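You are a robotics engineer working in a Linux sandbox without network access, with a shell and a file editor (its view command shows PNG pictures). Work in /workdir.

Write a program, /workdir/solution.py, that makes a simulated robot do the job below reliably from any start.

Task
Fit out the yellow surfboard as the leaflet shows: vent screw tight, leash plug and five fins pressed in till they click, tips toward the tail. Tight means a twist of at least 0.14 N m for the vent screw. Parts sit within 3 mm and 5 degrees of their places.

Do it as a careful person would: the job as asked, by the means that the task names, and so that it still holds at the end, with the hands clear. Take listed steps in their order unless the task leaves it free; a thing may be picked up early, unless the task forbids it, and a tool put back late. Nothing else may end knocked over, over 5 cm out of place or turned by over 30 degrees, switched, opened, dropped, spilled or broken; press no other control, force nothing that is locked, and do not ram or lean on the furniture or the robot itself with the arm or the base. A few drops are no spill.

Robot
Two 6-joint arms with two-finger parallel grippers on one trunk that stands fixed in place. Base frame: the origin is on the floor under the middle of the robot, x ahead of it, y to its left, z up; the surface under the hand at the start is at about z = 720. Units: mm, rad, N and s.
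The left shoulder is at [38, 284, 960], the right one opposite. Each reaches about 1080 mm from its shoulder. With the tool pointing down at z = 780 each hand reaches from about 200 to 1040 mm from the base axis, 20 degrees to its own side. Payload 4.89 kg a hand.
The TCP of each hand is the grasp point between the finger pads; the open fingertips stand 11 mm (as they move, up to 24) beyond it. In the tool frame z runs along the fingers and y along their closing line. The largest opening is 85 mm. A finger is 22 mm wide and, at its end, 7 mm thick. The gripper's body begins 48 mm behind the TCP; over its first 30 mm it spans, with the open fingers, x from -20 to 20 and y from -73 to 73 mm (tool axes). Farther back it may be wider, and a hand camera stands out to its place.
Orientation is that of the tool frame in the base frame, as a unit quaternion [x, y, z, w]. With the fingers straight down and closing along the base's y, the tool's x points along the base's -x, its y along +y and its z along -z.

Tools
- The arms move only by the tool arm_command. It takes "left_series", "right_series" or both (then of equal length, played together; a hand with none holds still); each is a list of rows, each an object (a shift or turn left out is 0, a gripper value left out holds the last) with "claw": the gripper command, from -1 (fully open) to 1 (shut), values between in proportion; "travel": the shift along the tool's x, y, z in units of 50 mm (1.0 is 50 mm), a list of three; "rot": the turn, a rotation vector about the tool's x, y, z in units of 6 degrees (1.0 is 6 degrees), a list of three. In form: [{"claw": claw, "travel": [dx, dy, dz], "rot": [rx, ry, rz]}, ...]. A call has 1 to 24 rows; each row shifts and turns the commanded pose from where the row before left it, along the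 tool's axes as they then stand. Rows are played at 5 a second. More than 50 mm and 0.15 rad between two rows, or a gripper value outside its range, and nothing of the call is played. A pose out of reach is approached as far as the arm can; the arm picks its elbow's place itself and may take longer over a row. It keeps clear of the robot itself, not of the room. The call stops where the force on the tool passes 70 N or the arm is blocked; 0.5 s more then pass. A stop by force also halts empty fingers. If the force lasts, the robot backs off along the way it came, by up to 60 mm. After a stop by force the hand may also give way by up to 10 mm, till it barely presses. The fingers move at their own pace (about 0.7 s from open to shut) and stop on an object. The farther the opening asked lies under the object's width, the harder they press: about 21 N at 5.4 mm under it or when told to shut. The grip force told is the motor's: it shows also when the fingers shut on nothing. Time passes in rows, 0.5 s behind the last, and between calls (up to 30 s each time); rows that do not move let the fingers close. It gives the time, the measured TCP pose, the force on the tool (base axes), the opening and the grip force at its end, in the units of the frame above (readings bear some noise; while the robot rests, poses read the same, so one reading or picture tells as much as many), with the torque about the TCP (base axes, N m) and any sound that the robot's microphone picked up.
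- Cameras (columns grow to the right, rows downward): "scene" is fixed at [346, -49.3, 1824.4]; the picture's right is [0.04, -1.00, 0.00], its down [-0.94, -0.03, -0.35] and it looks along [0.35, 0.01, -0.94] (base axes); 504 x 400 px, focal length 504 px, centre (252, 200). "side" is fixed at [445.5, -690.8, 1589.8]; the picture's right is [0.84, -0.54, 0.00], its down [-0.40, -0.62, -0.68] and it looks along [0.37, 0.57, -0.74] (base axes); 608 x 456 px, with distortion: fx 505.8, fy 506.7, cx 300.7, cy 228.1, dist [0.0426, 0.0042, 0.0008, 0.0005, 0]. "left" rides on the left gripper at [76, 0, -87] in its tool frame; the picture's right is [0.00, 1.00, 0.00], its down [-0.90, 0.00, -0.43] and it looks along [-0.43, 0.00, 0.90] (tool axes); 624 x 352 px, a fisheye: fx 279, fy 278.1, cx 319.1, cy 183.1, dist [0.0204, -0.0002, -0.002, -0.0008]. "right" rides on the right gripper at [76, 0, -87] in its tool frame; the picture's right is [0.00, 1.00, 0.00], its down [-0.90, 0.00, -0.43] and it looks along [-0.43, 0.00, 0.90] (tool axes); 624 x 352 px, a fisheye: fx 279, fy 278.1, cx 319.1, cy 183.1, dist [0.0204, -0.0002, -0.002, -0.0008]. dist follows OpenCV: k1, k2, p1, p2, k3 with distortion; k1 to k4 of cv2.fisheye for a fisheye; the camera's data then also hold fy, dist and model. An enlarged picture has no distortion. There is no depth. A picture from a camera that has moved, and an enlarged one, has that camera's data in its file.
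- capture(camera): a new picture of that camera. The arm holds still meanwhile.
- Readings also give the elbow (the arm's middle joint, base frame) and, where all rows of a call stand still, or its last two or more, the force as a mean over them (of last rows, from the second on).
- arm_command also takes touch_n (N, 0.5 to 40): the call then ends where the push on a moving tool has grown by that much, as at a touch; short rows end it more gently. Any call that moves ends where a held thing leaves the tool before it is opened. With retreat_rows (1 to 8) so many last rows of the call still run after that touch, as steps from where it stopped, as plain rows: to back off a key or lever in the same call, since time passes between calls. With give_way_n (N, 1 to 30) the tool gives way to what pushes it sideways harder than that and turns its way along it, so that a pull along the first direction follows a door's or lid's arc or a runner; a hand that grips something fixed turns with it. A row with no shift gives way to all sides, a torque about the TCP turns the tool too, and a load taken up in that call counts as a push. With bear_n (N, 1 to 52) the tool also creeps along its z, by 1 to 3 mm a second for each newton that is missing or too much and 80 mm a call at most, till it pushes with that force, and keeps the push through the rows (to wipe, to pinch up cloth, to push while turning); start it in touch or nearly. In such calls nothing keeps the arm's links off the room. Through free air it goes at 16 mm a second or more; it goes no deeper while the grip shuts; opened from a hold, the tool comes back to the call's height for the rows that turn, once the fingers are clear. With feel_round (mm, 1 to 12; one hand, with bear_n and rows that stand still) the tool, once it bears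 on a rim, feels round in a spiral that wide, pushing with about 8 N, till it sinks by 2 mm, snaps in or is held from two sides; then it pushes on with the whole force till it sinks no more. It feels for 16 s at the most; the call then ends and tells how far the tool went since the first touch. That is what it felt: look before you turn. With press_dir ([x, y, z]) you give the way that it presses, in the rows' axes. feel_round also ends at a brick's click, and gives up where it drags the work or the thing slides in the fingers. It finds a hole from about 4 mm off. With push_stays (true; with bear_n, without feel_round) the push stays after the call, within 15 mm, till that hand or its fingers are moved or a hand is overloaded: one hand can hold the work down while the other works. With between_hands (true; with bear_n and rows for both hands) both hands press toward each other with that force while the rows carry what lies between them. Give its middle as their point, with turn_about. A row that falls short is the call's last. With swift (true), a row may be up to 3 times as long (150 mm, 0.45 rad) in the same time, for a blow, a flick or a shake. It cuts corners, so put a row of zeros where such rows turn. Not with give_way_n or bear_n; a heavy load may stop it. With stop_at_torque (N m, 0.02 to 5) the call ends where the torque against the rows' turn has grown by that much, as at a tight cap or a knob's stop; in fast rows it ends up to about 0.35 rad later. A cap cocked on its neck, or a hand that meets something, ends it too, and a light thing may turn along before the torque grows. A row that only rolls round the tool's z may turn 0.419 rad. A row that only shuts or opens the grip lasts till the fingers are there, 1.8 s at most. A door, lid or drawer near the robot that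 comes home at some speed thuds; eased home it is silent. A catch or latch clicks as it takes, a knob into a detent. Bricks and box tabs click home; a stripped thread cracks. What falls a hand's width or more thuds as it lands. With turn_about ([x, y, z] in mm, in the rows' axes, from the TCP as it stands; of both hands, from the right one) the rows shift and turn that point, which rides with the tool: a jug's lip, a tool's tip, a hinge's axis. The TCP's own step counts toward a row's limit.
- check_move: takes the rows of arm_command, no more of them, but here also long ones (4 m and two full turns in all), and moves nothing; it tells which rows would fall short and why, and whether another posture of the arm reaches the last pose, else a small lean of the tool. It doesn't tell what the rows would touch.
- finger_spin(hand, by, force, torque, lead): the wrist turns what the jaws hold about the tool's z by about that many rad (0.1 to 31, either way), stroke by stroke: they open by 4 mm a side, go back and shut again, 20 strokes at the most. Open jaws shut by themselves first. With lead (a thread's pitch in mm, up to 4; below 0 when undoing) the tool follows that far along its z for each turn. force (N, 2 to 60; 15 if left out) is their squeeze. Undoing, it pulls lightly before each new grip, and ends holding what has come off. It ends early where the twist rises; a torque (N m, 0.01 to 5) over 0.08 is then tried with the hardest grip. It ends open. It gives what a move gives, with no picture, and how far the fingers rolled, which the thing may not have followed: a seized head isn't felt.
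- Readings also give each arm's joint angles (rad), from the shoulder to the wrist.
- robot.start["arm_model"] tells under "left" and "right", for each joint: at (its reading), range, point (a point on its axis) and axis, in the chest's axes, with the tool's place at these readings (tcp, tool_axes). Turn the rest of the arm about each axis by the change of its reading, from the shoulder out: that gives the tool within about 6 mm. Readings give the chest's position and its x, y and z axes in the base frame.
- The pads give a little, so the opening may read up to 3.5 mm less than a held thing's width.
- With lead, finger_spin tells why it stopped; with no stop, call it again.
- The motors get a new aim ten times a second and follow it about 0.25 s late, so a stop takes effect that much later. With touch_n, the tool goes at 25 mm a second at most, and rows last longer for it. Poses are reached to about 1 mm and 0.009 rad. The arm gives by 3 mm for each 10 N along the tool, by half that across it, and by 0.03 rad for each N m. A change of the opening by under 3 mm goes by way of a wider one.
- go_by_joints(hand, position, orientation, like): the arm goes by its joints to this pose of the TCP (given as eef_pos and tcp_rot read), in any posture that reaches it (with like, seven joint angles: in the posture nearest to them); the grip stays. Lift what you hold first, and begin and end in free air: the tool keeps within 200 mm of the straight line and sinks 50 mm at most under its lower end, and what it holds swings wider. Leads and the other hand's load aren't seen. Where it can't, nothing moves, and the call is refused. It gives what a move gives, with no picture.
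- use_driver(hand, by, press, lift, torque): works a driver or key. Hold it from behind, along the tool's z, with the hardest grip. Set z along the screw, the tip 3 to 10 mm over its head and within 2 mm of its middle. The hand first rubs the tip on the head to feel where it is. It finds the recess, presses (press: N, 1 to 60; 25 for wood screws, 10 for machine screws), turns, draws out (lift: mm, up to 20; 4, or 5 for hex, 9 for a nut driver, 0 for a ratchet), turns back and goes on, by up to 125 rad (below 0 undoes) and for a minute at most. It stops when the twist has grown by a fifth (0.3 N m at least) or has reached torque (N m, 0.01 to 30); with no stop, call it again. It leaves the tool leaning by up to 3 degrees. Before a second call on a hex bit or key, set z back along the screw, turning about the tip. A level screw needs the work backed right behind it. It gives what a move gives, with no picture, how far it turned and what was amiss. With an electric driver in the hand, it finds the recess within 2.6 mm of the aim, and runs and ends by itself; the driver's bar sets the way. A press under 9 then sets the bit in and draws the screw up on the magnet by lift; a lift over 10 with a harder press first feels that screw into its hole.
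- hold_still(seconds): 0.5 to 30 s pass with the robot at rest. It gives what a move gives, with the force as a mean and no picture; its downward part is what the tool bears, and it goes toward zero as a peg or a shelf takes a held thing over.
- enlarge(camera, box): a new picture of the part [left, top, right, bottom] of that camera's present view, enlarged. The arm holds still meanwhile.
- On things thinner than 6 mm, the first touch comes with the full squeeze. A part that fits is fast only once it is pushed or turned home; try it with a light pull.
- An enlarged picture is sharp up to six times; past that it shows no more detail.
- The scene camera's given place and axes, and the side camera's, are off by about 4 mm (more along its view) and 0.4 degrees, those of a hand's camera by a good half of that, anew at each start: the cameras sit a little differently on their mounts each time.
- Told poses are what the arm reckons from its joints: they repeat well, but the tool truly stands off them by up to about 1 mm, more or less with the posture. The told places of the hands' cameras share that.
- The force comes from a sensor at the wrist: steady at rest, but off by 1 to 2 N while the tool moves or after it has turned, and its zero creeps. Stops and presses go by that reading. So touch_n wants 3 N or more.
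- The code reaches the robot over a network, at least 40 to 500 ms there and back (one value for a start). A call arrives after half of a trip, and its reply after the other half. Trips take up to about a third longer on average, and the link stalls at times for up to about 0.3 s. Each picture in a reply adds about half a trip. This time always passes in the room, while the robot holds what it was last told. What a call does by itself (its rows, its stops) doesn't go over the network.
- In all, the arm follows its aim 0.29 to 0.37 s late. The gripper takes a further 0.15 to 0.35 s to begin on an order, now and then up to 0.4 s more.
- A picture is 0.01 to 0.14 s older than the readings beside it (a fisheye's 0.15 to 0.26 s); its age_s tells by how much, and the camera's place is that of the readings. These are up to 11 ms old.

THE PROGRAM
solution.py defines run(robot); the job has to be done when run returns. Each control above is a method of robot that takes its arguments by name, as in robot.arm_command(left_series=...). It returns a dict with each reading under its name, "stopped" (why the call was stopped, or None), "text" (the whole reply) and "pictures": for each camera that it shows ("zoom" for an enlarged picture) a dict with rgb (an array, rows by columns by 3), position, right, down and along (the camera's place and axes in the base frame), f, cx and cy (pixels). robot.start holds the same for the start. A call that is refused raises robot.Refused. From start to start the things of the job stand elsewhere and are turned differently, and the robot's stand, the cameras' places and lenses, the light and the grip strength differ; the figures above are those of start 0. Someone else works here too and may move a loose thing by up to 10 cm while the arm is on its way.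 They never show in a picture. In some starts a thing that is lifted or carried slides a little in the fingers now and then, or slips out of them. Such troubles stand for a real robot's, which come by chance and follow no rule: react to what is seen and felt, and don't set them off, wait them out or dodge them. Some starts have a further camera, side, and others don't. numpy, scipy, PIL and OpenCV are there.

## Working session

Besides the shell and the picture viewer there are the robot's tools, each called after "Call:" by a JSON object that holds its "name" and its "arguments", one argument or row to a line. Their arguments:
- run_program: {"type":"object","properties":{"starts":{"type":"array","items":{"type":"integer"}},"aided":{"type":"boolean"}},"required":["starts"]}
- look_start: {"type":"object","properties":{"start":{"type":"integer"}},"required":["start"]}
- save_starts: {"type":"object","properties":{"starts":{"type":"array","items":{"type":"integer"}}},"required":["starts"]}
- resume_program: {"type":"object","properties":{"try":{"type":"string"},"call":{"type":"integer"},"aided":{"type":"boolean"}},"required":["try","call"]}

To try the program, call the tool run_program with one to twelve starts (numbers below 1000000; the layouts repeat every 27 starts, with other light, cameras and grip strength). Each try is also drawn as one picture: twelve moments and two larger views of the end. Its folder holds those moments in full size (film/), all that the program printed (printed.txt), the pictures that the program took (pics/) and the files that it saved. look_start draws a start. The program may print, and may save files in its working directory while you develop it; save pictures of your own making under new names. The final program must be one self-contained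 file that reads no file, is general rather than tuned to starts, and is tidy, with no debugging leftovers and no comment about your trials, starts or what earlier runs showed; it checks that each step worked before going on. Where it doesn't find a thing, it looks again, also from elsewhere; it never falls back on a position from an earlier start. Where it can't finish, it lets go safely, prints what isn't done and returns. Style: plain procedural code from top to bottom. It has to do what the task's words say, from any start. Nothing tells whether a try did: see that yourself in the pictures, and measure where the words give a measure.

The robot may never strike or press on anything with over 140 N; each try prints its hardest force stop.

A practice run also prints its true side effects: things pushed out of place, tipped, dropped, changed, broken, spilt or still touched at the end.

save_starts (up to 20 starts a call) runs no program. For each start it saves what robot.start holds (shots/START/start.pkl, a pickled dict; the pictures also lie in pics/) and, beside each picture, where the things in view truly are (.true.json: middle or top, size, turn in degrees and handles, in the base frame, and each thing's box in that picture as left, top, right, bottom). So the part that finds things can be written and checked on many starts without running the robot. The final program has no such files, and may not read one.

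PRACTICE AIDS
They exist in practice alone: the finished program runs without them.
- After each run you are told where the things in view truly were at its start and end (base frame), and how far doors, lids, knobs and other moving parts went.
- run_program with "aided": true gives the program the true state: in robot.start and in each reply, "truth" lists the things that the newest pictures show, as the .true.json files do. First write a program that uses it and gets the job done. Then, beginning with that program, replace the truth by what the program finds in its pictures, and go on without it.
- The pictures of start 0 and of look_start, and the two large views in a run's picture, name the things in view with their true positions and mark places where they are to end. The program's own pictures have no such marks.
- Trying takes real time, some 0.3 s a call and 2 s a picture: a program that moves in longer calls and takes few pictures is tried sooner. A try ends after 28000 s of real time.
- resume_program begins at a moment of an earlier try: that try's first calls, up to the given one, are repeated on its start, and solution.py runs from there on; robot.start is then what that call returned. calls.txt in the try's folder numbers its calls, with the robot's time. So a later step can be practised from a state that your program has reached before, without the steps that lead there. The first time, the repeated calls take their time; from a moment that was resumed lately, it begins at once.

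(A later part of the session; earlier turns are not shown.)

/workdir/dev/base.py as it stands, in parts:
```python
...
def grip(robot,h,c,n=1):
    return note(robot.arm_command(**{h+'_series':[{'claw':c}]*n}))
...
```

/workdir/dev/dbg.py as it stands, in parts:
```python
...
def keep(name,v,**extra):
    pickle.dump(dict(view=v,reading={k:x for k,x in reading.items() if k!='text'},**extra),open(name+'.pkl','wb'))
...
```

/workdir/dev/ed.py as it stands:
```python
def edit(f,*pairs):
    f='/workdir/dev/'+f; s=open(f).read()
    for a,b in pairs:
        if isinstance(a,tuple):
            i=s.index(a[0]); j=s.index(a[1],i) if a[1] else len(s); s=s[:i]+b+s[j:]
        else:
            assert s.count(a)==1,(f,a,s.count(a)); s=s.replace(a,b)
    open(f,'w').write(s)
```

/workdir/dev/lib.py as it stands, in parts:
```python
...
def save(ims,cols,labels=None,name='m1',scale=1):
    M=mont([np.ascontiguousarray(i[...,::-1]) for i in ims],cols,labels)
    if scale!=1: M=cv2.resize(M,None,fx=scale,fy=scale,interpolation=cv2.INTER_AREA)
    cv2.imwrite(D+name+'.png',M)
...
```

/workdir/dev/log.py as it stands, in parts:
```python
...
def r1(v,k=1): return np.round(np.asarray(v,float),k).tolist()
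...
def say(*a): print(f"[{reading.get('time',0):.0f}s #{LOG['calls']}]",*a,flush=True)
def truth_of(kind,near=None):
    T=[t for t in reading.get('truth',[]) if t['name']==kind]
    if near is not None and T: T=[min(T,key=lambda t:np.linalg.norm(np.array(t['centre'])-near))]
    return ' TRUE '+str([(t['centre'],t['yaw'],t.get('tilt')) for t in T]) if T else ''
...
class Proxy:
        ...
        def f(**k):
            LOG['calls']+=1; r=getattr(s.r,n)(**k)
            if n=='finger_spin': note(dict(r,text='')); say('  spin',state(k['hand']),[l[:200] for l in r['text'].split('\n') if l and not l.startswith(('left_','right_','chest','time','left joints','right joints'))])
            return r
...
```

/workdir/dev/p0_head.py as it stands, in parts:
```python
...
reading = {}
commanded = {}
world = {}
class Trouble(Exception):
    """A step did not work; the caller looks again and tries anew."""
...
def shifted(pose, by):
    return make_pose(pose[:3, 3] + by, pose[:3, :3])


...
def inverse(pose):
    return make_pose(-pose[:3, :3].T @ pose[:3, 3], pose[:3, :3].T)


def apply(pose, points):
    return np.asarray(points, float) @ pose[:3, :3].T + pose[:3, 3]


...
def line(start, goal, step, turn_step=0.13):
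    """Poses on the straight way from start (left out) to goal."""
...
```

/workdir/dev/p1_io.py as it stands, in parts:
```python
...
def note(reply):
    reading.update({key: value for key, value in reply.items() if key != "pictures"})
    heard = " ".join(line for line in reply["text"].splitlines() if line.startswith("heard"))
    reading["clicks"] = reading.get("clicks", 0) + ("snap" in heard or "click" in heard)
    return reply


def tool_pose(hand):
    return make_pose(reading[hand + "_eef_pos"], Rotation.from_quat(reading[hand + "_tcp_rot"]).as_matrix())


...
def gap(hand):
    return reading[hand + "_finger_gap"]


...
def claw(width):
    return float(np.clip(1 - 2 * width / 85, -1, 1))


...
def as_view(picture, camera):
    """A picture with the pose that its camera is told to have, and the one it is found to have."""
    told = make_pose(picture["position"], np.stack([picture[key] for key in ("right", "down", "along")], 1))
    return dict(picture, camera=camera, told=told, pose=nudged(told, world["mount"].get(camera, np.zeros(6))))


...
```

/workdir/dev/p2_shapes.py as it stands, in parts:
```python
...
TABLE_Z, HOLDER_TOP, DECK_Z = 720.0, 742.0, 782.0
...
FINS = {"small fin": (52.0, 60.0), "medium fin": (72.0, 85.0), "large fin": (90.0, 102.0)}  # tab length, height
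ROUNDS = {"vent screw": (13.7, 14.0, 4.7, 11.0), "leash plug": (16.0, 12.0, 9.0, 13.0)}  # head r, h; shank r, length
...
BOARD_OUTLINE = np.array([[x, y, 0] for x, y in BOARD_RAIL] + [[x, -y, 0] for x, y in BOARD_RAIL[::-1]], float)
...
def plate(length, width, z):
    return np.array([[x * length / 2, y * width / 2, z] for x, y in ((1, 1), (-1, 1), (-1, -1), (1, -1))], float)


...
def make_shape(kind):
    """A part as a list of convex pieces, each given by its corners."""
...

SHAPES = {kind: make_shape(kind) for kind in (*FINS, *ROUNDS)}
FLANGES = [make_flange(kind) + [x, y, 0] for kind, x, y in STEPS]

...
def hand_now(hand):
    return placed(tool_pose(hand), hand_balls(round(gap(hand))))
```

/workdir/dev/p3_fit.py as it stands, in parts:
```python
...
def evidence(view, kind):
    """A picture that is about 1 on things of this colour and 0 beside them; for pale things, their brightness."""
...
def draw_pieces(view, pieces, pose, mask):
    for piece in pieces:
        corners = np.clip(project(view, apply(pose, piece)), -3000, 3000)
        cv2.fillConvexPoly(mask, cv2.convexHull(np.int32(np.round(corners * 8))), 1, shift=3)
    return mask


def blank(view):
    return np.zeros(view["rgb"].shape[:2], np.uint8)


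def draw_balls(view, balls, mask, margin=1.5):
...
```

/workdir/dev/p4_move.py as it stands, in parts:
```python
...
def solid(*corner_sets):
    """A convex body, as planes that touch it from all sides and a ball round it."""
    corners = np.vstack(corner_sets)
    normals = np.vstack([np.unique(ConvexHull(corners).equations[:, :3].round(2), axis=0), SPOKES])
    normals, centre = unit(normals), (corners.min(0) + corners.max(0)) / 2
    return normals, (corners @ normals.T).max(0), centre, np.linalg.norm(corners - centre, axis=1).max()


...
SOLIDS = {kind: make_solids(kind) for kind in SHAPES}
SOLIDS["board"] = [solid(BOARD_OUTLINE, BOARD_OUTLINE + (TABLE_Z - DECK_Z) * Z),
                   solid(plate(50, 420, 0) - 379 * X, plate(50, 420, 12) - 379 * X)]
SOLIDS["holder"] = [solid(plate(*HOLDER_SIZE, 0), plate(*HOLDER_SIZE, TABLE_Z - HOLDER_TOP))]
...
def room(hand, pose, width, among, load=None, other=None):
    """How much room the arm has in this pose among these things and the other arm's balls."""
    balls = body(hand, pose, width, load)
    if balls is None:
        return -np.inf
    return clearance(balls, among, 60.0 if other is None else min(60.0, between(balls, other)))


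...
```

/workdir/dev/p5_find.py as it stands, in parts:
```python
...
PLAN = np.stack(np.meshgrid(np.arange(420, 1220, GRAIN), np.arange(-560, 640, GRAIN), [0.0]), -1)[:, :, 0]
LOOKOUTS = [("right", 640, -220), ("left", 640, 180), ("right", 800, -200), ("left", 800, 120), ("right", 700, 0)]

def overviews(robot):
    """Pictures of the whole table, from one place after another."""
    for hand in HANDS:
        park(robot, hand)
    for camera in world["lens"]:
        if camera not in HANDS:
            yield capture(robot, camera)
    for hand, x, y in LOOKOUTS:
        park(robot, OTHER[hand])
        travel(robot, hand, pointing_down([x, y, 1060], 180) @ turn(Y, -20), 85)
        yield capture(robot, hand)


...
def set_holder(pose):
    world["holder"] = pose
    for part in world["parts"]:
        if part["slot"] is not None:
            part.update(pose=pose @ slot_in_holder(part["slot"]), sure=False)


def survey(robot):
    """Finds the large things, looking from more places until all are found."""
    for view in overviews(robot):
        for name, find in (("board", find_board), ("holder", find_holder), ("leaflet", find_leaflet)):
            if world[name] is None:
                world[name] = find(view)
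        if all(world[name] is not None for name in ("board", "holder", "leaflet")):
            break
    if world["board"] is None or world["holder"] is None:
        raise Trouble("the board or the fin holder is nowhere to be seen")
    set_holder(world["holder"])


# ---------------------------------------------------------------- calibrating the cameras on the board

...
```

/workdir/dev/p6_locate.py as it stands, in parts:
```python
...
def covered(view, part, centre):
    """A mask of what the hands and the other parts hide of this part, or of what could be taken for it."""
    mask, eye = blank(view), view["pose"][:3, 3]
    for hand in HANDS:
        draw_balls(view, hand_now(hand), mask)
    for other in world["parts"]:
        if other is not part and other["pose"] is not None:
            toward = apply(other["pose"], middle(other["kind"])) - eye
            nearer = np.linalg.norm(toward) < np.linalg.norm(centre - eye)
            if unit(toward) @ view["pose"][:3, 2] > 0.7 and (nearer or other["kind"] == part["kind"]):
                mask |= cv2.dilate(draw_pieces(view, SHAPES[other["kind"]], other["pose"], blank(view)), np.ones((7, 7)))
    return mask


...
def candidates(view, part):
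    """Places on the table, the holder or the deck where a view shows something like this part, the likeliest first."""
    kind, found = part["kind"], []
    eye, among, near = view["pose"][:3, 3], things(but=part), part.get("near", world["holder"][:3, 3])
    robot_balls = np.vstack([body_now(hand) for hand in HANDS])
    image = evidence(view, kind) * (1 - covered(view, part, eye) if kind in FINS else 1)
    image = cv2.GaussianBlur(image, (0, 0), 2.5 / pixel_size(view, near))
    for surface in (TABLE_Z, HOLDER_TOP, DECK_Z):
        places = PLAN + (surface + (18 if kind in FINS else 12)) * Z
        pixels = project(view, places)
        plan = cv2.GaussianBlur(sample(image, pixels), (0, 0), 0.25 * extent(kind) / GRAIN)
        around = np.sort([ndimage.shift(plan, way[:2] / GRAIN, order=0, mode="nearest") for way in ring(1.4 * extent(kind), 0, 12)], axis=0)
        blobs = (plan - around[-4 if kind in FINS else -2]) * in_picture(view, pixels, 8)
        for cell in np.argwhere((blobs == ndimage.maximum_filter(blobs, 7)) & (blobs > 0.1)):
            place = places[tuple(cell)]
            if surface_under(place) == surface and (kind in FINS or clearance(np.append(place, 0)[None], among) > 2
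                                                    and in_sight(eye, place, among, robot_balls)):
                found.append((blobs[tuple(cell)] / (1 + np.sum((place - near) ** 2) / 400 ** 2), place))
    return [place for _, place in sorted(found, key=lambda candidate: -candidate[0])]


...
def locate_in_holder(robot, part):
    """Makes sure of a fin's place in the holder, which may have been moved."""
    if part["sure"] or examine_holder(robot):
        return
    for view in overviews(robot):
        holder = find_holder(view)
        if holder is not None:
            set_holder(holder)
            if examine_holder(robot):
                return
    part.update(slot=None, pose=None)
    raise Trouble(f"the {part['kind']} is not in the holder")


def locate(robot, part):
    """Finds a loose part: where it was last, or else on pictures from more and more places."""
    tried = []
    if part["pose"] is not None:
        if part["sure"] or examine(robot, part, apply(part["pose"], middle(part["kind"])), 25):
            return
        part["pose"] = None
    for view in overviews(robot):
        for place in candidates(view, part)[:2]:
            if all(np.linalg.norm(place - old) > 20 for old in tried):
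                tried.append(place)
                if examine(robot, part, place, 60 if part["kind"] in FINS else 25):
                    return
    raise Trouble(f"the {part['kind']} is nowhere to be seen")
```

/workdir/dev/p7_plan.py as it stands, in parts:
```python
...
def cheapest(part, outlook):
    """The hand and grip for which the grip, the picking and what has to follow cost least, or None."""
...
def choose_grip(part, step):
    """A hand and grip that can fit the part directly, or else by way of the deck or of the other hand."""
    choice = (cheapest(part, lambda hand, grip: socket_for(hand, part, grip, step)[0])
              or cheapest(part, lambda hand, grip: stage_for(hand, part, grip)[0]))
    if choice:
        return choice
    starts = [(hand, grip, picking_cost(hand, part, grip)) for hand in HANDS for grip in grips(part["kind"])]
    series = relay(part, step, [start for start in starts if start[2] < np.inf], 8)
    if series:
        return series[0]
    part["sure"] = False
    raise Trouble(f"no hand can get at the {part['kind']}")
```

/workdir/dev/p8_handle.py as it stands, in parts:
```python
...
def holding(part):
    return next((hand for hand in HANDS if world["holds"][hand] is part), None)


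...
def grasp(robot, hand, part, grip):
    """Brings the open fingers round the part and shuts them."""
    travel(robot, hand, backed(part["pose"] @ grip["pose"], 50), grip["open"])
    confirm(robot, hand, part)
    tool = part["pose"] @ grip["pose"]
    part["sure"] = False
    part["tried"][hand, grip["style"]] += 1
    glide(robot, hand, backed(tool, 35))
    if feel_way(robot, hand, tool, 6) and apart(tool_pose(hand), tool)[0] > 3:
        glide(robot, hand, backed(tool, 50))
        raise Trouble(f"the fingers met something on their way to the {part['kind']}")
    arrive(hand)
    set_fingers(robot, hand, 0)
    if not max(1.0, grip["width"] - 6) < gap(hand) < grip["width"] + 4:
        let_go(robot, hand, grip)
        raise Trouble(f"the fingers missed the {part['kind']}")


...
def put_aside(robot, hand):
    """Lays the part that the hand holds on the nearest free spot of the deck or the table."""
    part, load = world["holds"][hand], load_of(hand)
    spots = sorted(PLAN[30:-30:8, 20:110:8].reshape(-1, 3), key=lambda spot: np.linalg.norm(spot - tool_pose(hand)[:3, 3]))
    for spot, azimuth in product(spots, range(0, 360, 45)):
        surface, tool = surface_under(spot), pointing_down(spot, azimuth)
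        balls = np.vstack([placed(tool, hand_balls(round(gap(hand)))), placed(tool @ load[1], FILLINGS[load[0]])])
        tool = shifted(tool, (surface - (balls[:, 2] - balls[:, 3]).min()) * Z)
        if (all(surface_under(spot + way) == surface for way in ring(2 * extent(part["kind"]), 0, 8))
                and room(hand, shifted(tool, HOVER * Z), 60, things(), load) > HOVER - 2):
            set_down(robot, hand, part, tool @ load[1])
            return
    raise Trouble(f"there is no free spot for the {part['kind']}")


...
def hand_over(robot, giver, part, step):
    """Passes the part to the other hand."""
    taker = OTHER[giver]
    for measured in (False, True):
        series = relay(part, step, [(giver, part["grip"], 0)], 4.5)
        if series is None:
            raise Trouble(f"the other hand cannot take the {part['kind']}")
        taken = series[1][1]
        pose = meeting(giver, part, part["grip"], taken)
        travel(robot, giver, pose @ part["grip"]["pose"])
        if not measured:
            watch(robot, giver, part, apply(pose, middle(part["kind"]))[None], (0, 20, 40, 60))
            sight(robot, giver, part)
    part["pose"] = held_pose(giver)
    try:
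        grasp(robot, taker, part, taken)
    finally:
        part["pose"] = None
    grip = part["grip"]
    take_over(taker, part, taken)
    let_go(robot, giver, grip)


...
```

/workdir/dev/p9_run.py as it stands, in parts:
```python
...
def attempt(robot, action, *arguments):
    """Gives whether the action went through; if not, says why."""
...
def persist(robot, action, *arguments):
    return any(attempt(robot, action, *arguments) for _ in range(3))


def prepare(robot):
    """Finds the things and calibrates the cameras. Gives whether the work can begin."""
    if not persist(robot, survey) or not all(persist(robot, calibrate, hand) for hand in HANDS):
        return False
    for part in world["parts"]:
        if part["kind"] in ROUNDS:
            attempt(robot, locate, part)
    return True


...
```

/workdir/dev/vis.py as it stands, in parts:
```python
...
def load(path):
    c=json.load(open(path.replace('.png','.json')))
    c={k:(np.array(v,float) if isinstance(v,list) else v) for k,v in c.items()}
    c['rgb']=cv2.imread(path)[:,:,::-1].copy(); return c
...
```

View /workdir/start0/pics/000_side.png

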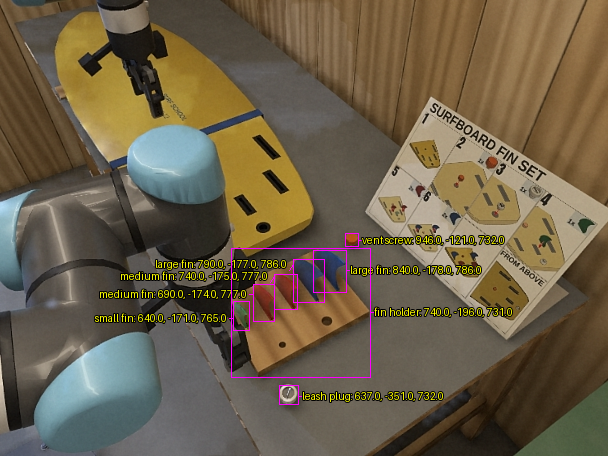

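```bash
cd /workdir/dev; cp -r /workdir/dev /tmp/dev_bak_0930 2>/dev/null; python3 - <<'E'
from ed import edit
edit('p2_shapes.py',
 ("SHAPES = {kind: make_shape(kind) for kind in (*FINS, *ROUNDS)}\n",
  "SHAPES = {kind: make_shape(kind) for kind in (*FINS, *ROUNDS)}\n"
  "STRAP = np.vstack([plate(50, 420, 12), plate(50, 440, TABLE_Z - DECK_Z)]) - 379 * X\n"))
edit('p4_move.py',
 ("""SOLIDS["board"] = [solid(BOARD_OUTLINE, BOARD_OUTLINE + (TABLE_Z - DECK_Z) * Z),
                   solid(plate(50, 420, 0) - 379 * X, plate(50, 420, 12) - 379 * X)]""",
  """SOLIDS["board"] = [solid(BOARD_OUTLINE, BOARD_OUTLINE + (TABLE_Z - DECK_Z) * Z), solid(STRAP)]"""))
edit('p5_find.py',
 ('''def overviews(robot):
    """Pictures of the whole table, from one place after another."""''',
  '''def overviews(robot, near=(0, 0)):
    """Pictures of the whole table, from one place after another; the hands begin near this point."""'''),
 ("    for hand, x, y in LOOKOUTS:\n","    for hand, x, y in sorted(LOOKOUTS, key=lambda lookout: np.linalg.norm(np.subtract(lookout[1:], near[:2]))):\n"))
edit('p6_locate.py',
 ("""    image = evidence(view, kind) * (1 - covered(view, part, eye) if kind in FINS else 1)
""","""    image = evidence(view, kind) * (1 - draw_balls(view, robot_balls, covered(view, part, eye), 10) if kind in FINS else 1)
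"""),
 ("""        draw_balls(view, hand_now(hand), mask)
    for other""","""        draw_balls(view, hand_now(hand), mask)
    if part["kind"] == "large fin":
        draw_pieces(view, [STRAP[:4] - 12 * Z, STRAP[[0, 1, 4, 5]], STRAP[[2, 3, 6, 7]]], world["board"], mask)
    for other"""),
 ("    for view in overviews(robot):\n        for place in candidates","    for view in overviews(robot, part[\"near\"]):\n        for place in candidates"),
 ("""part.get("near", world["holder"][:3, 3])""","""part["near"]"""),
 ("""        part["pose"] = None
    for view in""","""        part.update(pose=None, near=part["pose"][:3, 3])
    for view in"""))
edit('p5_find.py',
 ("""    set_holder(world["holder"])
""","""    set_holder(world["holder"])
    for part in world["parts"]:
        part["near"] = world["holder"][:3, 3]
"""))
edit('p7_plan.py',
 ("""if start[2] < np.inf], 8)
    if series:
        return series[0]
""","""if start[2] < np.inf], 6)
    choice = series[0] if series else cheapest(part, lambda hand, grip: 0)
    if choice:
        return choice
"""),
 ('''    """A hand and grip that can fit the part directly, or else by way of the deck or of the other hand."""''',
  '''    """A hand and grip that can fit the part directly, or by way of the deck or of the other hand, or else just lift it."""'''))
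edit('p8_handle.py',
 ("""0)], 4.5)
        if series is None:
            raise Trouble(f"the other hand cannot take the {part['kind']}")
""","""0)], 4)
        if series is None:
            put_aside(robot, giver)
            raise Trouble(f"the other hand cannot take the {part['kind']}")
"""),
 ("""    tool = part["pose"] @ grip["pose"]
    part["sure"] = False
""","""    tool = part["pose"] @ grip["pose"]
    part["sure"] = False
"""))
edit('p9_run.py',
 ("""    for part in world["parts"]:
        if part["kind"] in ROUNDS:
            attempt(robot, locate, part)
    return True
""","""    attempt(robot, examine_holder)
    for part in world["parts"][::-1]:
        if part["kind"] in ROUNDS:
            attempt(robot, locate, part)
    for part in world["parts"][1:]:
        part["sure"] = False
    return True
"""))
E
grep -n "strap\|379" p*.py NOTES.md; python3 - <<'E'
exec(open('/workdir/dev/lib.py').read())
d=pickle.load(open('/workdir/runs/021_start61/'+sorted(f for f in os.listdir('/workdir/runs/021_start61') if f.endswith('.ck'))[3],'rb')); world.update(d['world'])
ims=[]
for n in ('229_scene','230_side','244_left','254_left'):
    import vis
    v=as_view(vis.load(f'/workdir/runs/021_start61/pics/{n}.png'),n.split('_')[1])
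    m=draw_pieces(v,[STRAP[:4]-12*Z,STRAP[[0,1,4,5]],STRAP[[2,3,6,7]]],world['board'],blank(v))
    I=v['rgb'].copy(); c,_=cv2.findContours(m,cv2.RETR_LIST,cv2.CHAIN_APPROX_NONE); cv2.drawContours(I,c,-1,(255,0,255),1)
    O=np.zeros((456,624,3),np.uint8); O[:I.shape[0],:I.shape[1]]=I; ims.append(O)
save(ims,2)
E
```

```text
p2_shapes.py:83:STRAP = np.vstack([plate(50, 420, 12), plate(50, 440, TABLE_Z - DECK_Z)]) - 379 * X
```

View /workdir/dev/m1.png

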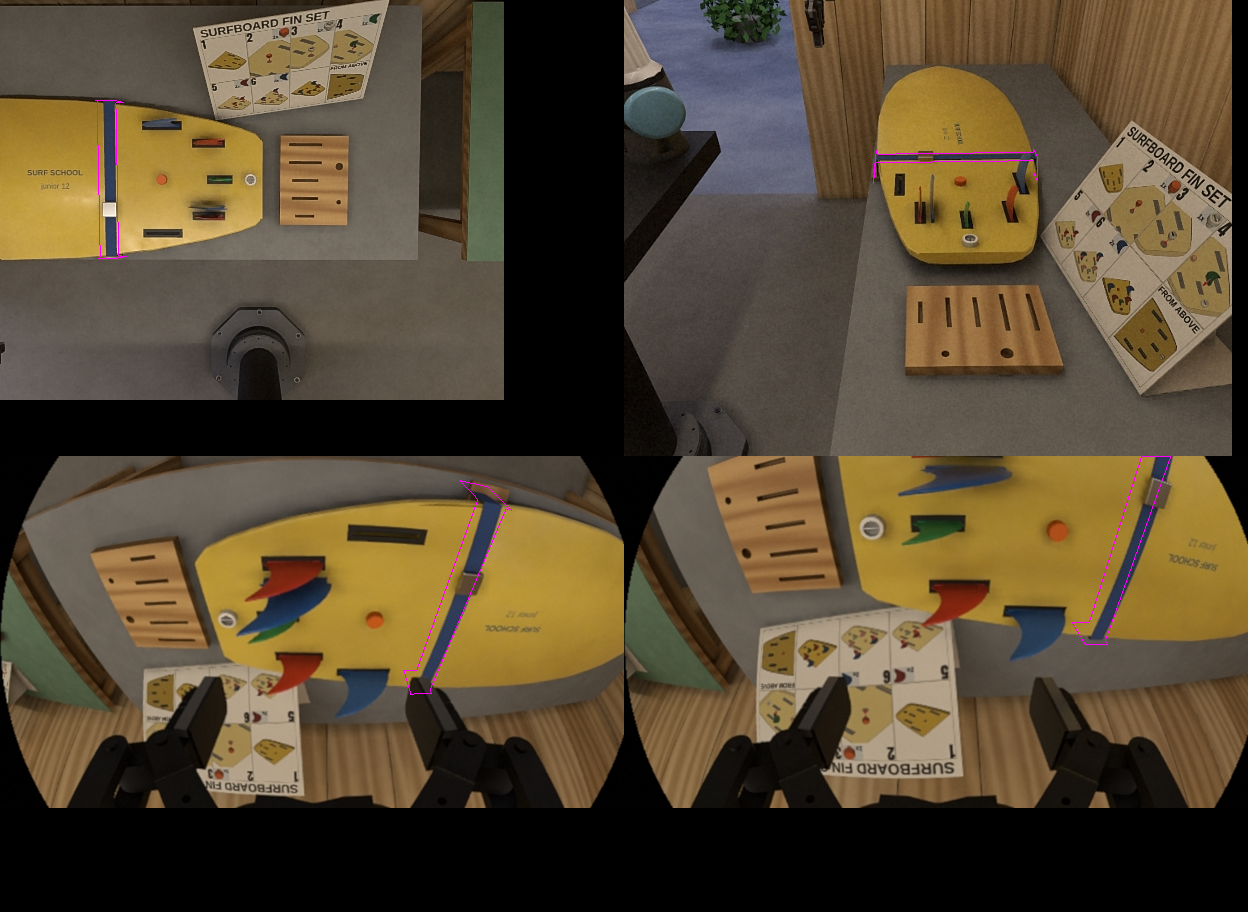

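```bash
cd /workdir/dev; python3 - <<'E'
from ed import edit
edit('p2_shapes.py',
 ("STRAP = np.vstack([plate(50, 420, 12), plate(50, 440, TABLE_Z - DECK_Z)]) - 379 * X\n",
  "STRAP = [plate(50, 44, 2) + [-379, y, 0] for y in range(-200, 201, 40)]\n"))
edit('p4_move.py',("solid(STRAP)]","solid(*STRAP, *(piece + 10 * Z for piece in STRAP))]"))
edit('p6_locate.py',("[STRAP[:4] - 12 * Z, STRAP[[0, 1, 4, 5]], STRAP[[2, 3, 6, 7]]]","STRAP"))
edit('p8_handle.py',
 ("""    spots = sorted(PLAN[30:-30:8, 20:110:8].reshape(-1, 3), key=lambda spot: np.linalg.norm(spot - tool_pose(hand)[:3, 3]))
""","""    spots = apply(world["board"], [[x, y, 0] for x in range(-300, 261, 20) for y in range(-120, 121, 20)]) * [1, 1, 0]
    spots = sorted(spots, key=lambda spot: np.linalg.norm(spot - tool_pose(hand)[:3, 3]))
"""))
E
cat > drop.py <<'E'


# ---- experiment: every part of DROP_STEPS is let go once on its first carry
DROP_STEPS=(2,3,4,5,6); SKIP=(0,1); DR={}
_follow0=follow
def follow(robot,paths,widths=None,**o):
    h=list(paths)[0]; part=world['holds'][h]; path=paths[h]
    if part and not o and not widths and len(path)>5 and not part.get('dropped') and DR['step'] in DROP_STEPS:
        part['dropped']=True
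        k=int(DR['rng'].uniform(.2,.95)*len(path)); keep=path[:k+2]
        head=keep[:max(0,len(keep)-20)]; tail=keep[len(head):]
        if head: _follow0(robot,{h:head})
        rows=[]
        for i,pose in enumerate(tail):
            step,commanded[h]=inverse(commanded[h])@pose,pose
            rows.append({"travel":(step[:3,3]/50).tolist(),"rot":(Rotation.from_matrix(step[:3,:3]).as_rotvec(degrees=True)/6).tolist()})
            if i==max(0,len(tail)-3): rows[-1]['claw']=claw(gap(h)+7)
        note(robot.arm_command(**{h+'_series':rows})); commanded[h]=tool_pose(h)
        say('DROPPED',part['kind'],f'row {k}/{len(path)}',r1(tool_pose(h)[:3,3],0))
        _follow0(robot,{h:line(commanded[h],shifted(commanded[h],40*Z),20)}) if room(h,shifted(commanded[h],40*Z),20,[])>0 else None
        _follow0(robot,{h:[commanded[h]]},{h:0})
        return 'dropped'
    return _follow0(robot,paths,widths,**o)
_fit0=fit
def fit(robot,part,step):
    DR.setdefault('rng',np.random.default_rng(int(robot.start['pictures']['scene']['rgb'].sum())%99991)); DR['step']=step
    if step in SKIP: return True
    t=reading['time']
    if not _fit0(robot,part,step):
        say('== GAVE UP',step,truth_of(part['kind']))
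        if holding(part): persist(robot,put_aside,holding(part))
    say(f'== TOOK step {step} {reading["time"]-t:.0f}s')
    return True
E
./mk log drop; timeout 500 python3 mock.py 0 20 6 2>&1 | tail -12 | cut -c1-400
```

```text
2038 solution.py
0 OK 295s cpu27 R:lean 15  c1.1 L:axial c0.1 | R:axial c0.1 | L: c1.3 | L: c0.9 | L: c1.1 | L: c0.9 | R: c0.6 |
20 OK 318s cpu27 L:axial c0.1 | R:lean 120 c1.6 L:axial c0.1 | L: c1.3 | L: c1.0 | R: c1.2 | L: c1.1 | R: c0.6 (route l 37 3s watch) |
6 OK 281s cpu31 L:axial c0.1 | R:axial c0.1 | L: c1.3 | L: c0.9 | R: c1.2 | R: c1.7 L: c1.1 | R: c0.9 |
```

Call:
{"name": "run_program", "arguments": {
  "starts": [82,84,85,89,92,94,95,97,98,103,104,105],
  "aided": true
}}

```text
start 82: the program ran to its end; ended at 850 s after 289 calls; force stops 0; side effects: none; picture: runs/022_start82/film.png
truly, at the start (base frame, mm): large fin middle [825.0, -103.0, 786.0], turned -95.0 degrees; large fin middle [775.0, -99.0, 786.0], turned -95.0 degrees; medium fin middle [725.0, -94.0, 777.0], turned -95.0 degrees; medium fin middle [675.0, -90.0, 777.0], turned -95.0 degrees; small fin middle [625.0, -84.0, 765.0], turned -95.0 degrees; leash plug middle [617.0, 48.0, 732.0], turned -71.0 degrees; vent screw middle [934.0, -127.0, 732.0], turned -52.0 degrees; fin holder middle [723.0, -114.0, 731.0], turned -95.0 degrees
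truly, at the end (base frame, mm): large fin middle [701.0, 350.0, 785.0], turned 132.0 degrees; large fin middle [925.0, 315.0, 826.0], turned -90.0 degrees; medium fin middle [645.0, 13.0, 732.0], turned -136.0 degrees; medium fin middle [878.0, 191.0, 818.0], turned -90.0 degrees; small fin middle [722.0, 10.0, 723.0], turned 7.0 degrees; leash plug middle [617.0, 48.0, 732.0], turned -71.0 degrees; vent screw middle [934.0, -127.0, 732.0], turned -52.0 degrees
                                                                                                                                                                                                                                                                                                                                                                                                                                                                                                                                                                                                                                                                                                                                                                                                                                                                                                                                                                                                                                                                                                                                                                                                                                                                                                                                                                                                                                                                                                                                                                                                                                                                                                                                                                                                                                                                                                                                                                                                          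                                                                                                                                                                                                                                                                                                                                                                                                                                                                                                                                                  
RESULT [0, 0, 0, 1, 0, 1, 0] real 1448

start 84: the program ran to its end; ended at 861 s after 350 calls; force stops 1, the hardest at 70 N; side effects: fin front b on the floor; picture: runs/022_start84/film.png
truly, at the start (base frame, mm): large fin middle [886.0, -60.0, 786.0], turned -92.0 degrees; large fin middle [837.0, -58.0, 786.0], turned -92.0 degrees; medium fin middle [787.0, -56.0, 777.0], turned -92.0 degrees; medium fin middle [737.0, -54.0, 777.0], turned -92.0 degrees; small fin middle [687.0, -52.0, 765.0], turned -92.0 degrees; leash plug middle [599.0, -8.0, 732.0], turned -52.0 degrees; vent screw middle [889.0, -260.0, 732.0], turned 68.0 degrees
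truly, at the end (base frame, mm): large fin middle [672.0, 272.0, 785.0], turned -106.0 degrees; large fin middle [715.0, -1139.0, 3.0], turned 162.0 degrees; medium fin middle [682.0, 191.0, 818.0], turned -91.0 degrees; medium fin middle [878.0, 191.0, 818.0], turned -90.0 degrees; small fin middle [739.0, 56.0, 723.0], turned -65.0 degrees; leash plug middle [599.0, -8.0, 732.0], turned -52.0 degrees; vent screw middle [889.0, -260.0, 732.0], turned 68.0 degrees
                                                                                                                                                                                                                                                                                                                                                                                                                                                                                                                                                                                                                                                                                                                                                                                                                                                                                                                                                                                                                                                                                                                                                                                                                                                                                                                                                                                                                                                                                                                                                                                                                                                                                                                                                                                                                                                                                                                                                                                                        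                                                                                                                                                                                                                                                                                                                                                                                                                                                                                                                                                    
RESULT [0, 0, 0, 1, 1, 0, 0] real 1636

start 85: the program ran to its end; ended at 659 s after 278 calls; force stops 0; side effects: none; picture: runs/022_start85/film.png
truly, at the start (base frame, mm): large fin middle [951.0, -96.0, 786.0], turned -95.0 degrees; large fin middle [901.0, -92.0, 786.0], turned -95.0 degrees; medium fin middle [851.0, -87.0, 777.0], turned -95.0 degrees; medium fin middle [801.0, -83.0, 777.0], turned -95.0 degrees; small fin middle [751.0, -78.0, 765.0], turned -95.0 degrees; leash plug middle [633.0, -224.0, 732.0], turned 35.0 degrees; vent screw middle [689.0, -313.0, 732.0], turned -39.0 degrees; fin holder middle [849.0, -108.0, 731.0], turned -95.0 degrees
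truly, at the end (base frame, mm): large fin middle [681.0, 219.0, 785.0], turned -115.0 degrees; large fin middle [925.0, 265.0, 826.0], turned -90.0 degrees; medium fin middle [682.0, 141.0, 818.0], turned -90.0 degrees; medium fin middle [878.0, 141.0, 818.0], turned -90.0 degrees; small fin middle [780.0, 112.0, 805.0], turned -91.0 degrees; leash plug middle [633.0, -224.0, 732.0], turned 35.0 degrees; vent screw middle [689.0, -313.0, 732.0], turned -39.0 degrees
                                                                                                                                                                                                                                                                                                                                                                                                                                                                                                                                                                                                                                                                                                                                                                                                                                                                                                                                                                                                                                                                                                                                                                                                                                                                                                                                                                                                                                                                                                                                                                                                                                                                                                                                                                                                                                                                                                                                                                                                     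                                                                                                                                                                                                                                                                                                                                                                                                                                                                                                                                                       
RESULT [0, 0, 1, 1, 1, 1, 0] real 1277

start 89: the program ran to its end; ended at 983 s after 406 calls; force stops 1, the hardest at 70 N; side effects: none; picture: runs/022_start89/film.png
truly, at the start (base frame, mm): large fin middle [834.0, -54.0, 786.0], turned -77.0 degrees; large fin middle [785.0, -64.0, 786.0], turned -78.0 degrees; medium fin middle [736.0, -73.0, 777.0], turned -78.0 degrees; medium fin middle [687.0, -84.0, 777.0], turned -78.0 degrees; small fin middle [638.0, -94.0, 765.0], turned -78.0 degrees; leash plug middle [681.0, -333.0, 732.0], turned 122.0 degrees; vent screw middle [950.0, -175.0, 732.0], turned 70.0 degrees; fin holder middle [740.0, -94.0, 731.0], turned -78.0 degrees
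truly, at the end (base frame, mm): large fin middle [635.0, 265.0, 826.0], turned -90.0 degrees; large fin middle [935.0, 263.0, 785.0], turned -75.0 degrees; medium fin middle [682.0, 141.0, 818.0], turned -90.0 degrees; medium fin middle [878.0, 141.0, 818.0], turned -90.0 degrees; small fin middle [780.0, 112.0, 805.0], turned -90.0 degrees; leash plug middle [681.0, -333.0, 732.0], turned 122.0 degrees; vent screw middle [950.0, -175.0, 732.0], turned 70.0 degrees
                                                                                                                                                                                                                                                                                                                                                                                                                                                                                                                                                                                                                                                                                                                                                                                                                                                                                                                                                                                                                                                                                                                                                                                                                                                                                                                                                                                                                                                                                                                                                                                                                                                                                                                                                                                                                                                                                                                                                                                                      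                                                                                                                                                                                                                                                                                                                                                                                                                                                                                                                                                      
RESULT [0, 0, 1, 1, 1, 0, 1] real 1809

start 92: the program ran to its end; ended at 819 s after 340 calls; force stops 0; side effects: none; picture: runs/022_start92/film.png
truly, at the start (base frame, mm): large fin middle [847.0, -90.0, 786.0], turned -74.0 degrees; large fin middle [799.0, -104.0, 786.0], turned -74.0 degrees; medium fin middle [750.0, -117.0, 777.0], turned -74.0 degrees; medium fin middle [702.0, -130.0, 777.0], turned -74.0 degrees; small fin middle [654.0, -143.0, 765.0], turned -74.0 degrees; leash plug middle [655.0, -345.0, 732.0], turned 42.0 degrees; vent screw middle [970.0, -120.0, 732.0], turned -52.0 degrees; fin holder middle [756.0, -137.0, 731.0], turned -74.0 degrees
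truly, at the end (base frame, mm): large fin middle [625.0, 235.0, 785.0], turned -123.0 degrees; large fin middle [852.0, 456.0, 786.0], turned 131.0 degrees; medium fin middle [682.0, 141.0, 818.0], turned -90.0 degrees; medium fin middle [878.0, 141.0, 818.0], turned -90.0 degrees; small fin middle [780.0, 112.0, 805.0], turned -90.0 degrees; leash plug middle [655.0, -345.0, 732.0], turned 42.0 degrees; vent screw middle [970.0, -120.0, 732.0], turned -52.0 degrees
                                                                                                                                                                                                                                                                                                                                                                                                                                                                                                                                                                                                                                                                                                                                                                                                                                                                                                                                                                                                                                                                                                                                                                                                                                                                                                                                                                                                                                                                                                                                                                                                                                                                                                                                                                                                                                                                                                                                                                                                     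                                                                                                                                                                                                                                                                                                                                                                                                                                                                                                                                                       
RESULT [0, 0, 1, 1, 1, 0, 0] real 1484

start 94: the program ran to its end; ended at 796 s after 304 calls; force stops 0; side effects: none; picture: runs/022_start94/film.png
truly, at the start (base frame, mm): large fin middle [893.0, -209.0, 786.0], turned -87.0 degrees; large fin middle [843.0, -212.0, 786.0], turned -87.0 degrees; medium fin middle [793.0, -213.0, 777.0], turned -87.0 degrees; medium fin middle [743.0, -216.0, 777.0], turned -87.0 degrees; small fin middle [693.0, -217.0, 765.0], turned -87.0 degrees; leash plug middle [946.0, -76.0, 732.0], turned 111.0 degrees; vent screw middle [613.0, -55.0, 732.0], turned -164.0 degrees; fin holder middle [794.0, -234.0, 731.0], turned -87.0 degrees
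truly, at the end (base frame, mm): large fin middle [857.0, -94.0, 727.0], turned 28.0 degrees; large fin middle [996.0, -106.0, 725.0], turned -102.0 degrees; medium fin middle [682.0, 91.0, 818.0], turned -90.0 degrees; medium fin middle [937.0, -100.0, 723.0], turned -103.0 degrees; small fin middle [780.0, 62.0, 805.0], turned -90.0 degrees; leash plug middle [1040.0, -52.0, 733.0], turned 19.0 degrees; vent screw middle [613.0, -55.0, 732.0], turned -164.0 degrees
                                                                                                                                                                                                                                                                                                                                                                                                                                                                                                                                                                                                                                                                                                                                                                                                                                                                                                                                                                                                                                                                                                                                                                                                                                                                                                                                                                                                                                                                                                                                                                                                                                                                                                                                                                                                                                                                                                                                                                                                     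                                                                                                                                                                                                                                                                                                                                                                                                                                                                                                                                                       
RESULT [0, 0, 1, 0, 1, 0, 0] real 1584

start 95: the program ran to its end; ended at 797 s after 328 calls; force stops 0; side effects: none; picture: runs/022_start95/film.png
truly, at the start (base frame, mm): large fin middle [804.0, -87.0, 786.0], turned -85.0 degrees; large fin middle [754.0, -91.0, 786.0], turned -85.0 degrees; medium fin middle [704.0, -94.0, 777.0], turned -85.0 degrees; medium fin middle [655.0, -98.0, 777.0], turned -85.0 degrees; small fin middle [605.0, -102.0, 765.0], turned -85.0 degrees; leash plug middle [882.0, -143.0, 732.0], turned -10.0 degrees; vent screw middle [764.0, -272.0, 732.0], turned 166.0 degrees; fin holder middle [706.0, -115.0, 731.0], turned -85.0 degrees
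truly, at the end (base frame, mm): large fin middle [812.0, 332.0, 787.0], turned 42.0 degrees; large fin middle [855.0, 316.0, 785.0], turned 74.0 degrees; medium fin middle [682.0, 141.0, 818.0], turned -90.0 degrees; medium fin middle [878.0, 141.0, 818.0], turned -90.0 degrees; small fin middle [618.0, 38.0, 723.0], turned 48.0 degrees; leash plug middle [882.0, -143.0, 732.0], turned -10.0 degrees; vent screw middle [764.0, -272.0, 732.0], turned 166.0 degrees
                                                                                                                                                                                                                                                                                                                                                                                                                                                                                                                                                                                                                                                                                                                                                                                                                                                                                                                                                                                                                                                                                                                                                                                                                                                                                                                                                                                                                                                                                                                                                                                                                                                                                                                                                                                                                                                                                                                                                                                                         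                                                                                                                                                                                                                                                                                                                                                                                                                                                                                                                                                   
RESULT [0, 0, 0, 1, 1, 0, 0] real 1530

start 97: the program ran to its end; ended at 800 s after 284 calls; force stops 0; side effects: none; picture: runs/022_start97/film.png
truly, at the start (base frame, mm): large fin middle [898.0, -139.0, 786.0], turned -103.0 degrees; large fin middle [849.0, -128.0, 786.0], turned -103.0 degrees; medium fin middle [800.0, -117.0, 777.0], turned -103.0 degrees; medium fin middle [751.0, -106.0, 777.0], turned -103.0 degrees; small fin middle [703.0, -94.0, 765.0], turned -103.0 degrees; leash plug middle [618.0, -7.0, 732.0], turned 75.0 degrees; vent screw middle [884.0, 41.0, 732.0], turned -163.0 degrees; fin holder middle [796.0, -137.0, 731.0], turned -103.0 degrees
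truly, at the end (base frame, mm): large fin middle [917.0, 114.0, 728.0], turned 49.0 degrees; large fin middle [949.0, 193.0, 723.0], turned 143.0 degrees; medium fin middle [632.0, 191.0, 818.0], turned -89.0 degrees; medium fin middle [856.0, 38.0, 723.0], turned -23.0 degrees; small fin middle [761.0, -3.0, 731.0], turned -79.0 degrees; leash plug middle [618.0, -7.0, 732.0], turned 75.0 degrees; vent screw middle [962.0, 9.0, 731.0], turned -157.0 degrees; wind scoop middle [651.0, -849.0, 775.0], turned 90.0 degrees
                                                                                                                                                                                                                                                                                                                                                                                                                                                                                                                                                                                                                                                                                                                                                                                                                                                                                                                                                                                                                                                                                                                                                                                                                                                                                                                                                                                                                                                                                                                                                                                                                                                                                                                                                                                                                                                                                                                                              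                                                                                                                                                                                                                                                                                                                                                                                                                                                                                                                                                                                                              
RESULT [0, 0, 0, 0, 1, 0, 0] real 1590

start 98: the program ran to its end; ended at 954 s after 379 calls; force stops 1, the hardest at 70 N; side effects: none; picture: runs/022_start98/film.png
truly, at the start (base frame, mm): large fin middle [826.0, -109.0, 786.0], turned -93.0 degrees; large fin middle [777.0, -107.0, 786.0], turned -93.0 degrees; medium fin middle [727.0, -103.0, 777.0], turned -93.0 degrees; medium fin middle [677.0, -101.0, 777.0], turned -93.0 degrees; small fin middle [627.0, -97.0, 765.0], turned -93.0 degrees; leash plug middle [706.0, -276.0, 732.0], turned 86.0 degrees; vent screw middle [851.0, -284.0, 732.0], turned 175.0 degrees; fin holder middle [726.0, -124.0, 731.0], turned -93.0 degrees
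truly, at the end (base frame, mm): large fin middle [782.0, 353.0, 785.0], turned 86.0 degrees; large fin middle [926.0, 499.0, 785.0], turned 62.0 degrees; medium fin middle [723.0, 126.0, 785.0], turned 32.0 degrees; medium fin middle [878.0, 141.0, 818.0], turned -90.0 degrees; small fin middle [780.0, 112.0, 805.0], turned -90.0 degrees; leash plug middle [706.0, -276.0, 732.0], turned 86.0 degrees; vent screw middle [851.0, -284.0, 732.0], turned 175.0 degrees
                                                                                                                                                                                                                                                                                                                                                                                                                                                                                                                                                                                                                                                                                                                                                                                                                                                                                                                                                                                                                                                                                                                                                                                                                                                                                                                                                                                                                                                                                                                                                                                                                                                                                                                                                                                                                                                                                                                                                                                                         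                                                                                                                                                                                                                                                                                                                                                                                                                                                                                                                                                   
RESULT [0, 0, 1, 1, 0, 0, 0] real 1658

start 103: the program ran to its end; ended at 1082 s after 435 calls; force stops 0; side effects: fin front a was dropped, not set down; fin front b was dropped, not set down; picture: runs/022_start103/film.png
truly, at the start (base frame, mm): large fin middle [935.0, 73.0, 786.0], turned -63.0 degrees; large fin middle [890.0, 50.0, 786.0], turned -63.0 degrees; medium fin middle [845.0, 28.0, 777.0], turned -63.0 degrees; medium fin middle [801.0, 5.0, 777.0], turned -63.0 degrees; small fin middle [756.0, -17.0, 765.0], turned -63.0 degrees; leash plug middle [622.0, 51.0, 732.0], turned -136.0 degrees; vent screw middle [693.0, -216.0, 732.0], turned 126.0 degrees; fin holder middle [855.0, 9.0, 731.0], turned -63.0 degrees
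truly, at the end (base frame, mm): large fin middle [882.0, -132.0, 723.0], turned -82.0 degrees; large fin middle [925.0, 365.0, 826.0], turned -90.0 degrees; medium fin middle [682.0, 241.0, 818.0], turned -90.0 degrees; medium fin middle [878.0, 241.0, 818.0], turned -90.0 degrees; small fin middle [780.0, 212.0, 805.0], turned -90.0 degrees; leash plug middle [622.0, 51.0, 732.0], turned -136.0 degrees; vent screw middle [693.0, -216.0, 732.0], turned 126.0 degrees; wind scoop middle [701.0, -799.0, 775.0], turned 90.0 degrees
                                                                                                                                                                                                                                                                                                                                                                                                                                                                                                                                                                                                                                                                                                                                                                                                                                                                                                                                                                                                                                                                                                                                                                                                                                                                                                                                                                                                                                                                                                                                                                                                                                                                                                                                                                                                                                                                                                                                      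                                                                                                                                                                                                                                                                                                                                                                                                                                                                                                                                                                                                                      
RESULT [0, 0, 1, 1, 1, 1, 0] real 1900

start 104: the program ran to its end; ended at 798 s after 323 calls; force stops 0; side effects: fin centre on the floor; picture: runs/022_start104/film.png
truly, at the start (base frame, mm): large fin middle [811.0, -21.0, 786.0], turned -98.0 degrees; large fin middle [761.0, -14.0, 786.0], turned -98.0 degrees; medium fin middle [712.0, -6.0, 777.0], turned -98.0 degrees; medium fin middle [662.0, 0.0, 777.0], turned -98.0 degrees; small fin middle [613.0, 8.0, 765.0], turned -98.0 degrees; leash plug middle [598.0, -255.0, 732.0], turned -100.0 degrees; vent screw middle [892.0, -104.0, 732.0], turned 173.0 degrees; fin holder middle [709.0, -27.0, 731.0], turned -98.0 degrees
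truly, at the end (base frame, mm): large fin middle [636.0, 276.0, 785.0], turned -64.0 degrees; large fin middle [925.0, 315.0, 826.0], turned -90.0 degrees; medium fin middle [682.0, 191.0, 818.0], turned -90.0 degrees; medium fin middle [878.0, 191.0, 818.0], turned -90.0 degrees; small fin middle [690.0, 361.0, 3.0], turned -11.0 degrees; leash plug middle [598.0, -255.0, 732.0], turned -100.0 degrees; vent screw middle [892.0, -104.0, 732.0], turned 173.0 degrees
                                                                                                                                                                                                                                                                                                                                                                                                                                                                                                                                                                                                                                                                                                                                                                                                                                                                                                                                                                                                                                                                                                                                                                                                                                                                                                                                                                                                                                                                                                                                                                                                                                                                                                                                                                                                                                                                                                                                                                                                      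                                                                                                                                                                                                                                                                                                                                                                                                                                                                                                                                                      
RESULT [0, 0, 0, 1, 1, 1, 0] real 1421

start 105: the program ran to its end; ended at 905 s after 376 calls; force stops 0; side effects: none; picture: runs/022_start105/film.png
truly, at the start (base frame, mm): large fin middle [808.0, -10.0, 786.0], turned -83.0 degrees; large fin middle [759.0, -16.0, 786.0], turned -83.0 degrees; medium fin middle [709.0, -22.0, 777.0], turned -83.0 degrees; medium fin middle [659.0, -28.0, 777.0], turned -83.0 degrees; small fin middle [609.0, -33.0, 765.0], turned -83.0 degrees; leash plug middle [885.0, 22.0, 732.0], turned 160.0 degrees; vent screw middle [723.0, -201.0, 732.0], turned 79.0 degrees; fin holder middle [711.0, -42.0, 731.0], turned -83.0 degrees
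truly, at the end (base frame, mm): large fin middle [863.0, 301.0, 785.0], turned 41.0 degrees; large fin middle [897.0, -4.0, 723.0], turned -81.0 degrees; medium fin middle [682.0, 191.0, 818.0], turned -90.0 degrees; medium fin middle [878.0, 191.0, 818.0], turned -90.0 degrees; small fin middle [780.0, 162.0, 805.0], turned -90.0 degrees; leash plug middle [887.0, 98.0, 733.0], turned -115.0 degrees; vent screw middle [723.0, -201.0, 732.0], turned 79.0 degrees
                                                                                                                                                                                                                                                                                                                                                                                                                                                                                                                                                                                                                                                                                                                                                                                                                                                                                                                                                                                                                                                                                                                                                                                                                                                                                                                                                                                                                                                                                                                                                                                                                                                                                                                                                                                                                                                                                                                                                                                                         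                                                                                                                                                                                                                                                                                                                                                                                                                                                                                                                                                   
RESULT [0, 0, 1, 1, 1, 0, 0] real 1626
```

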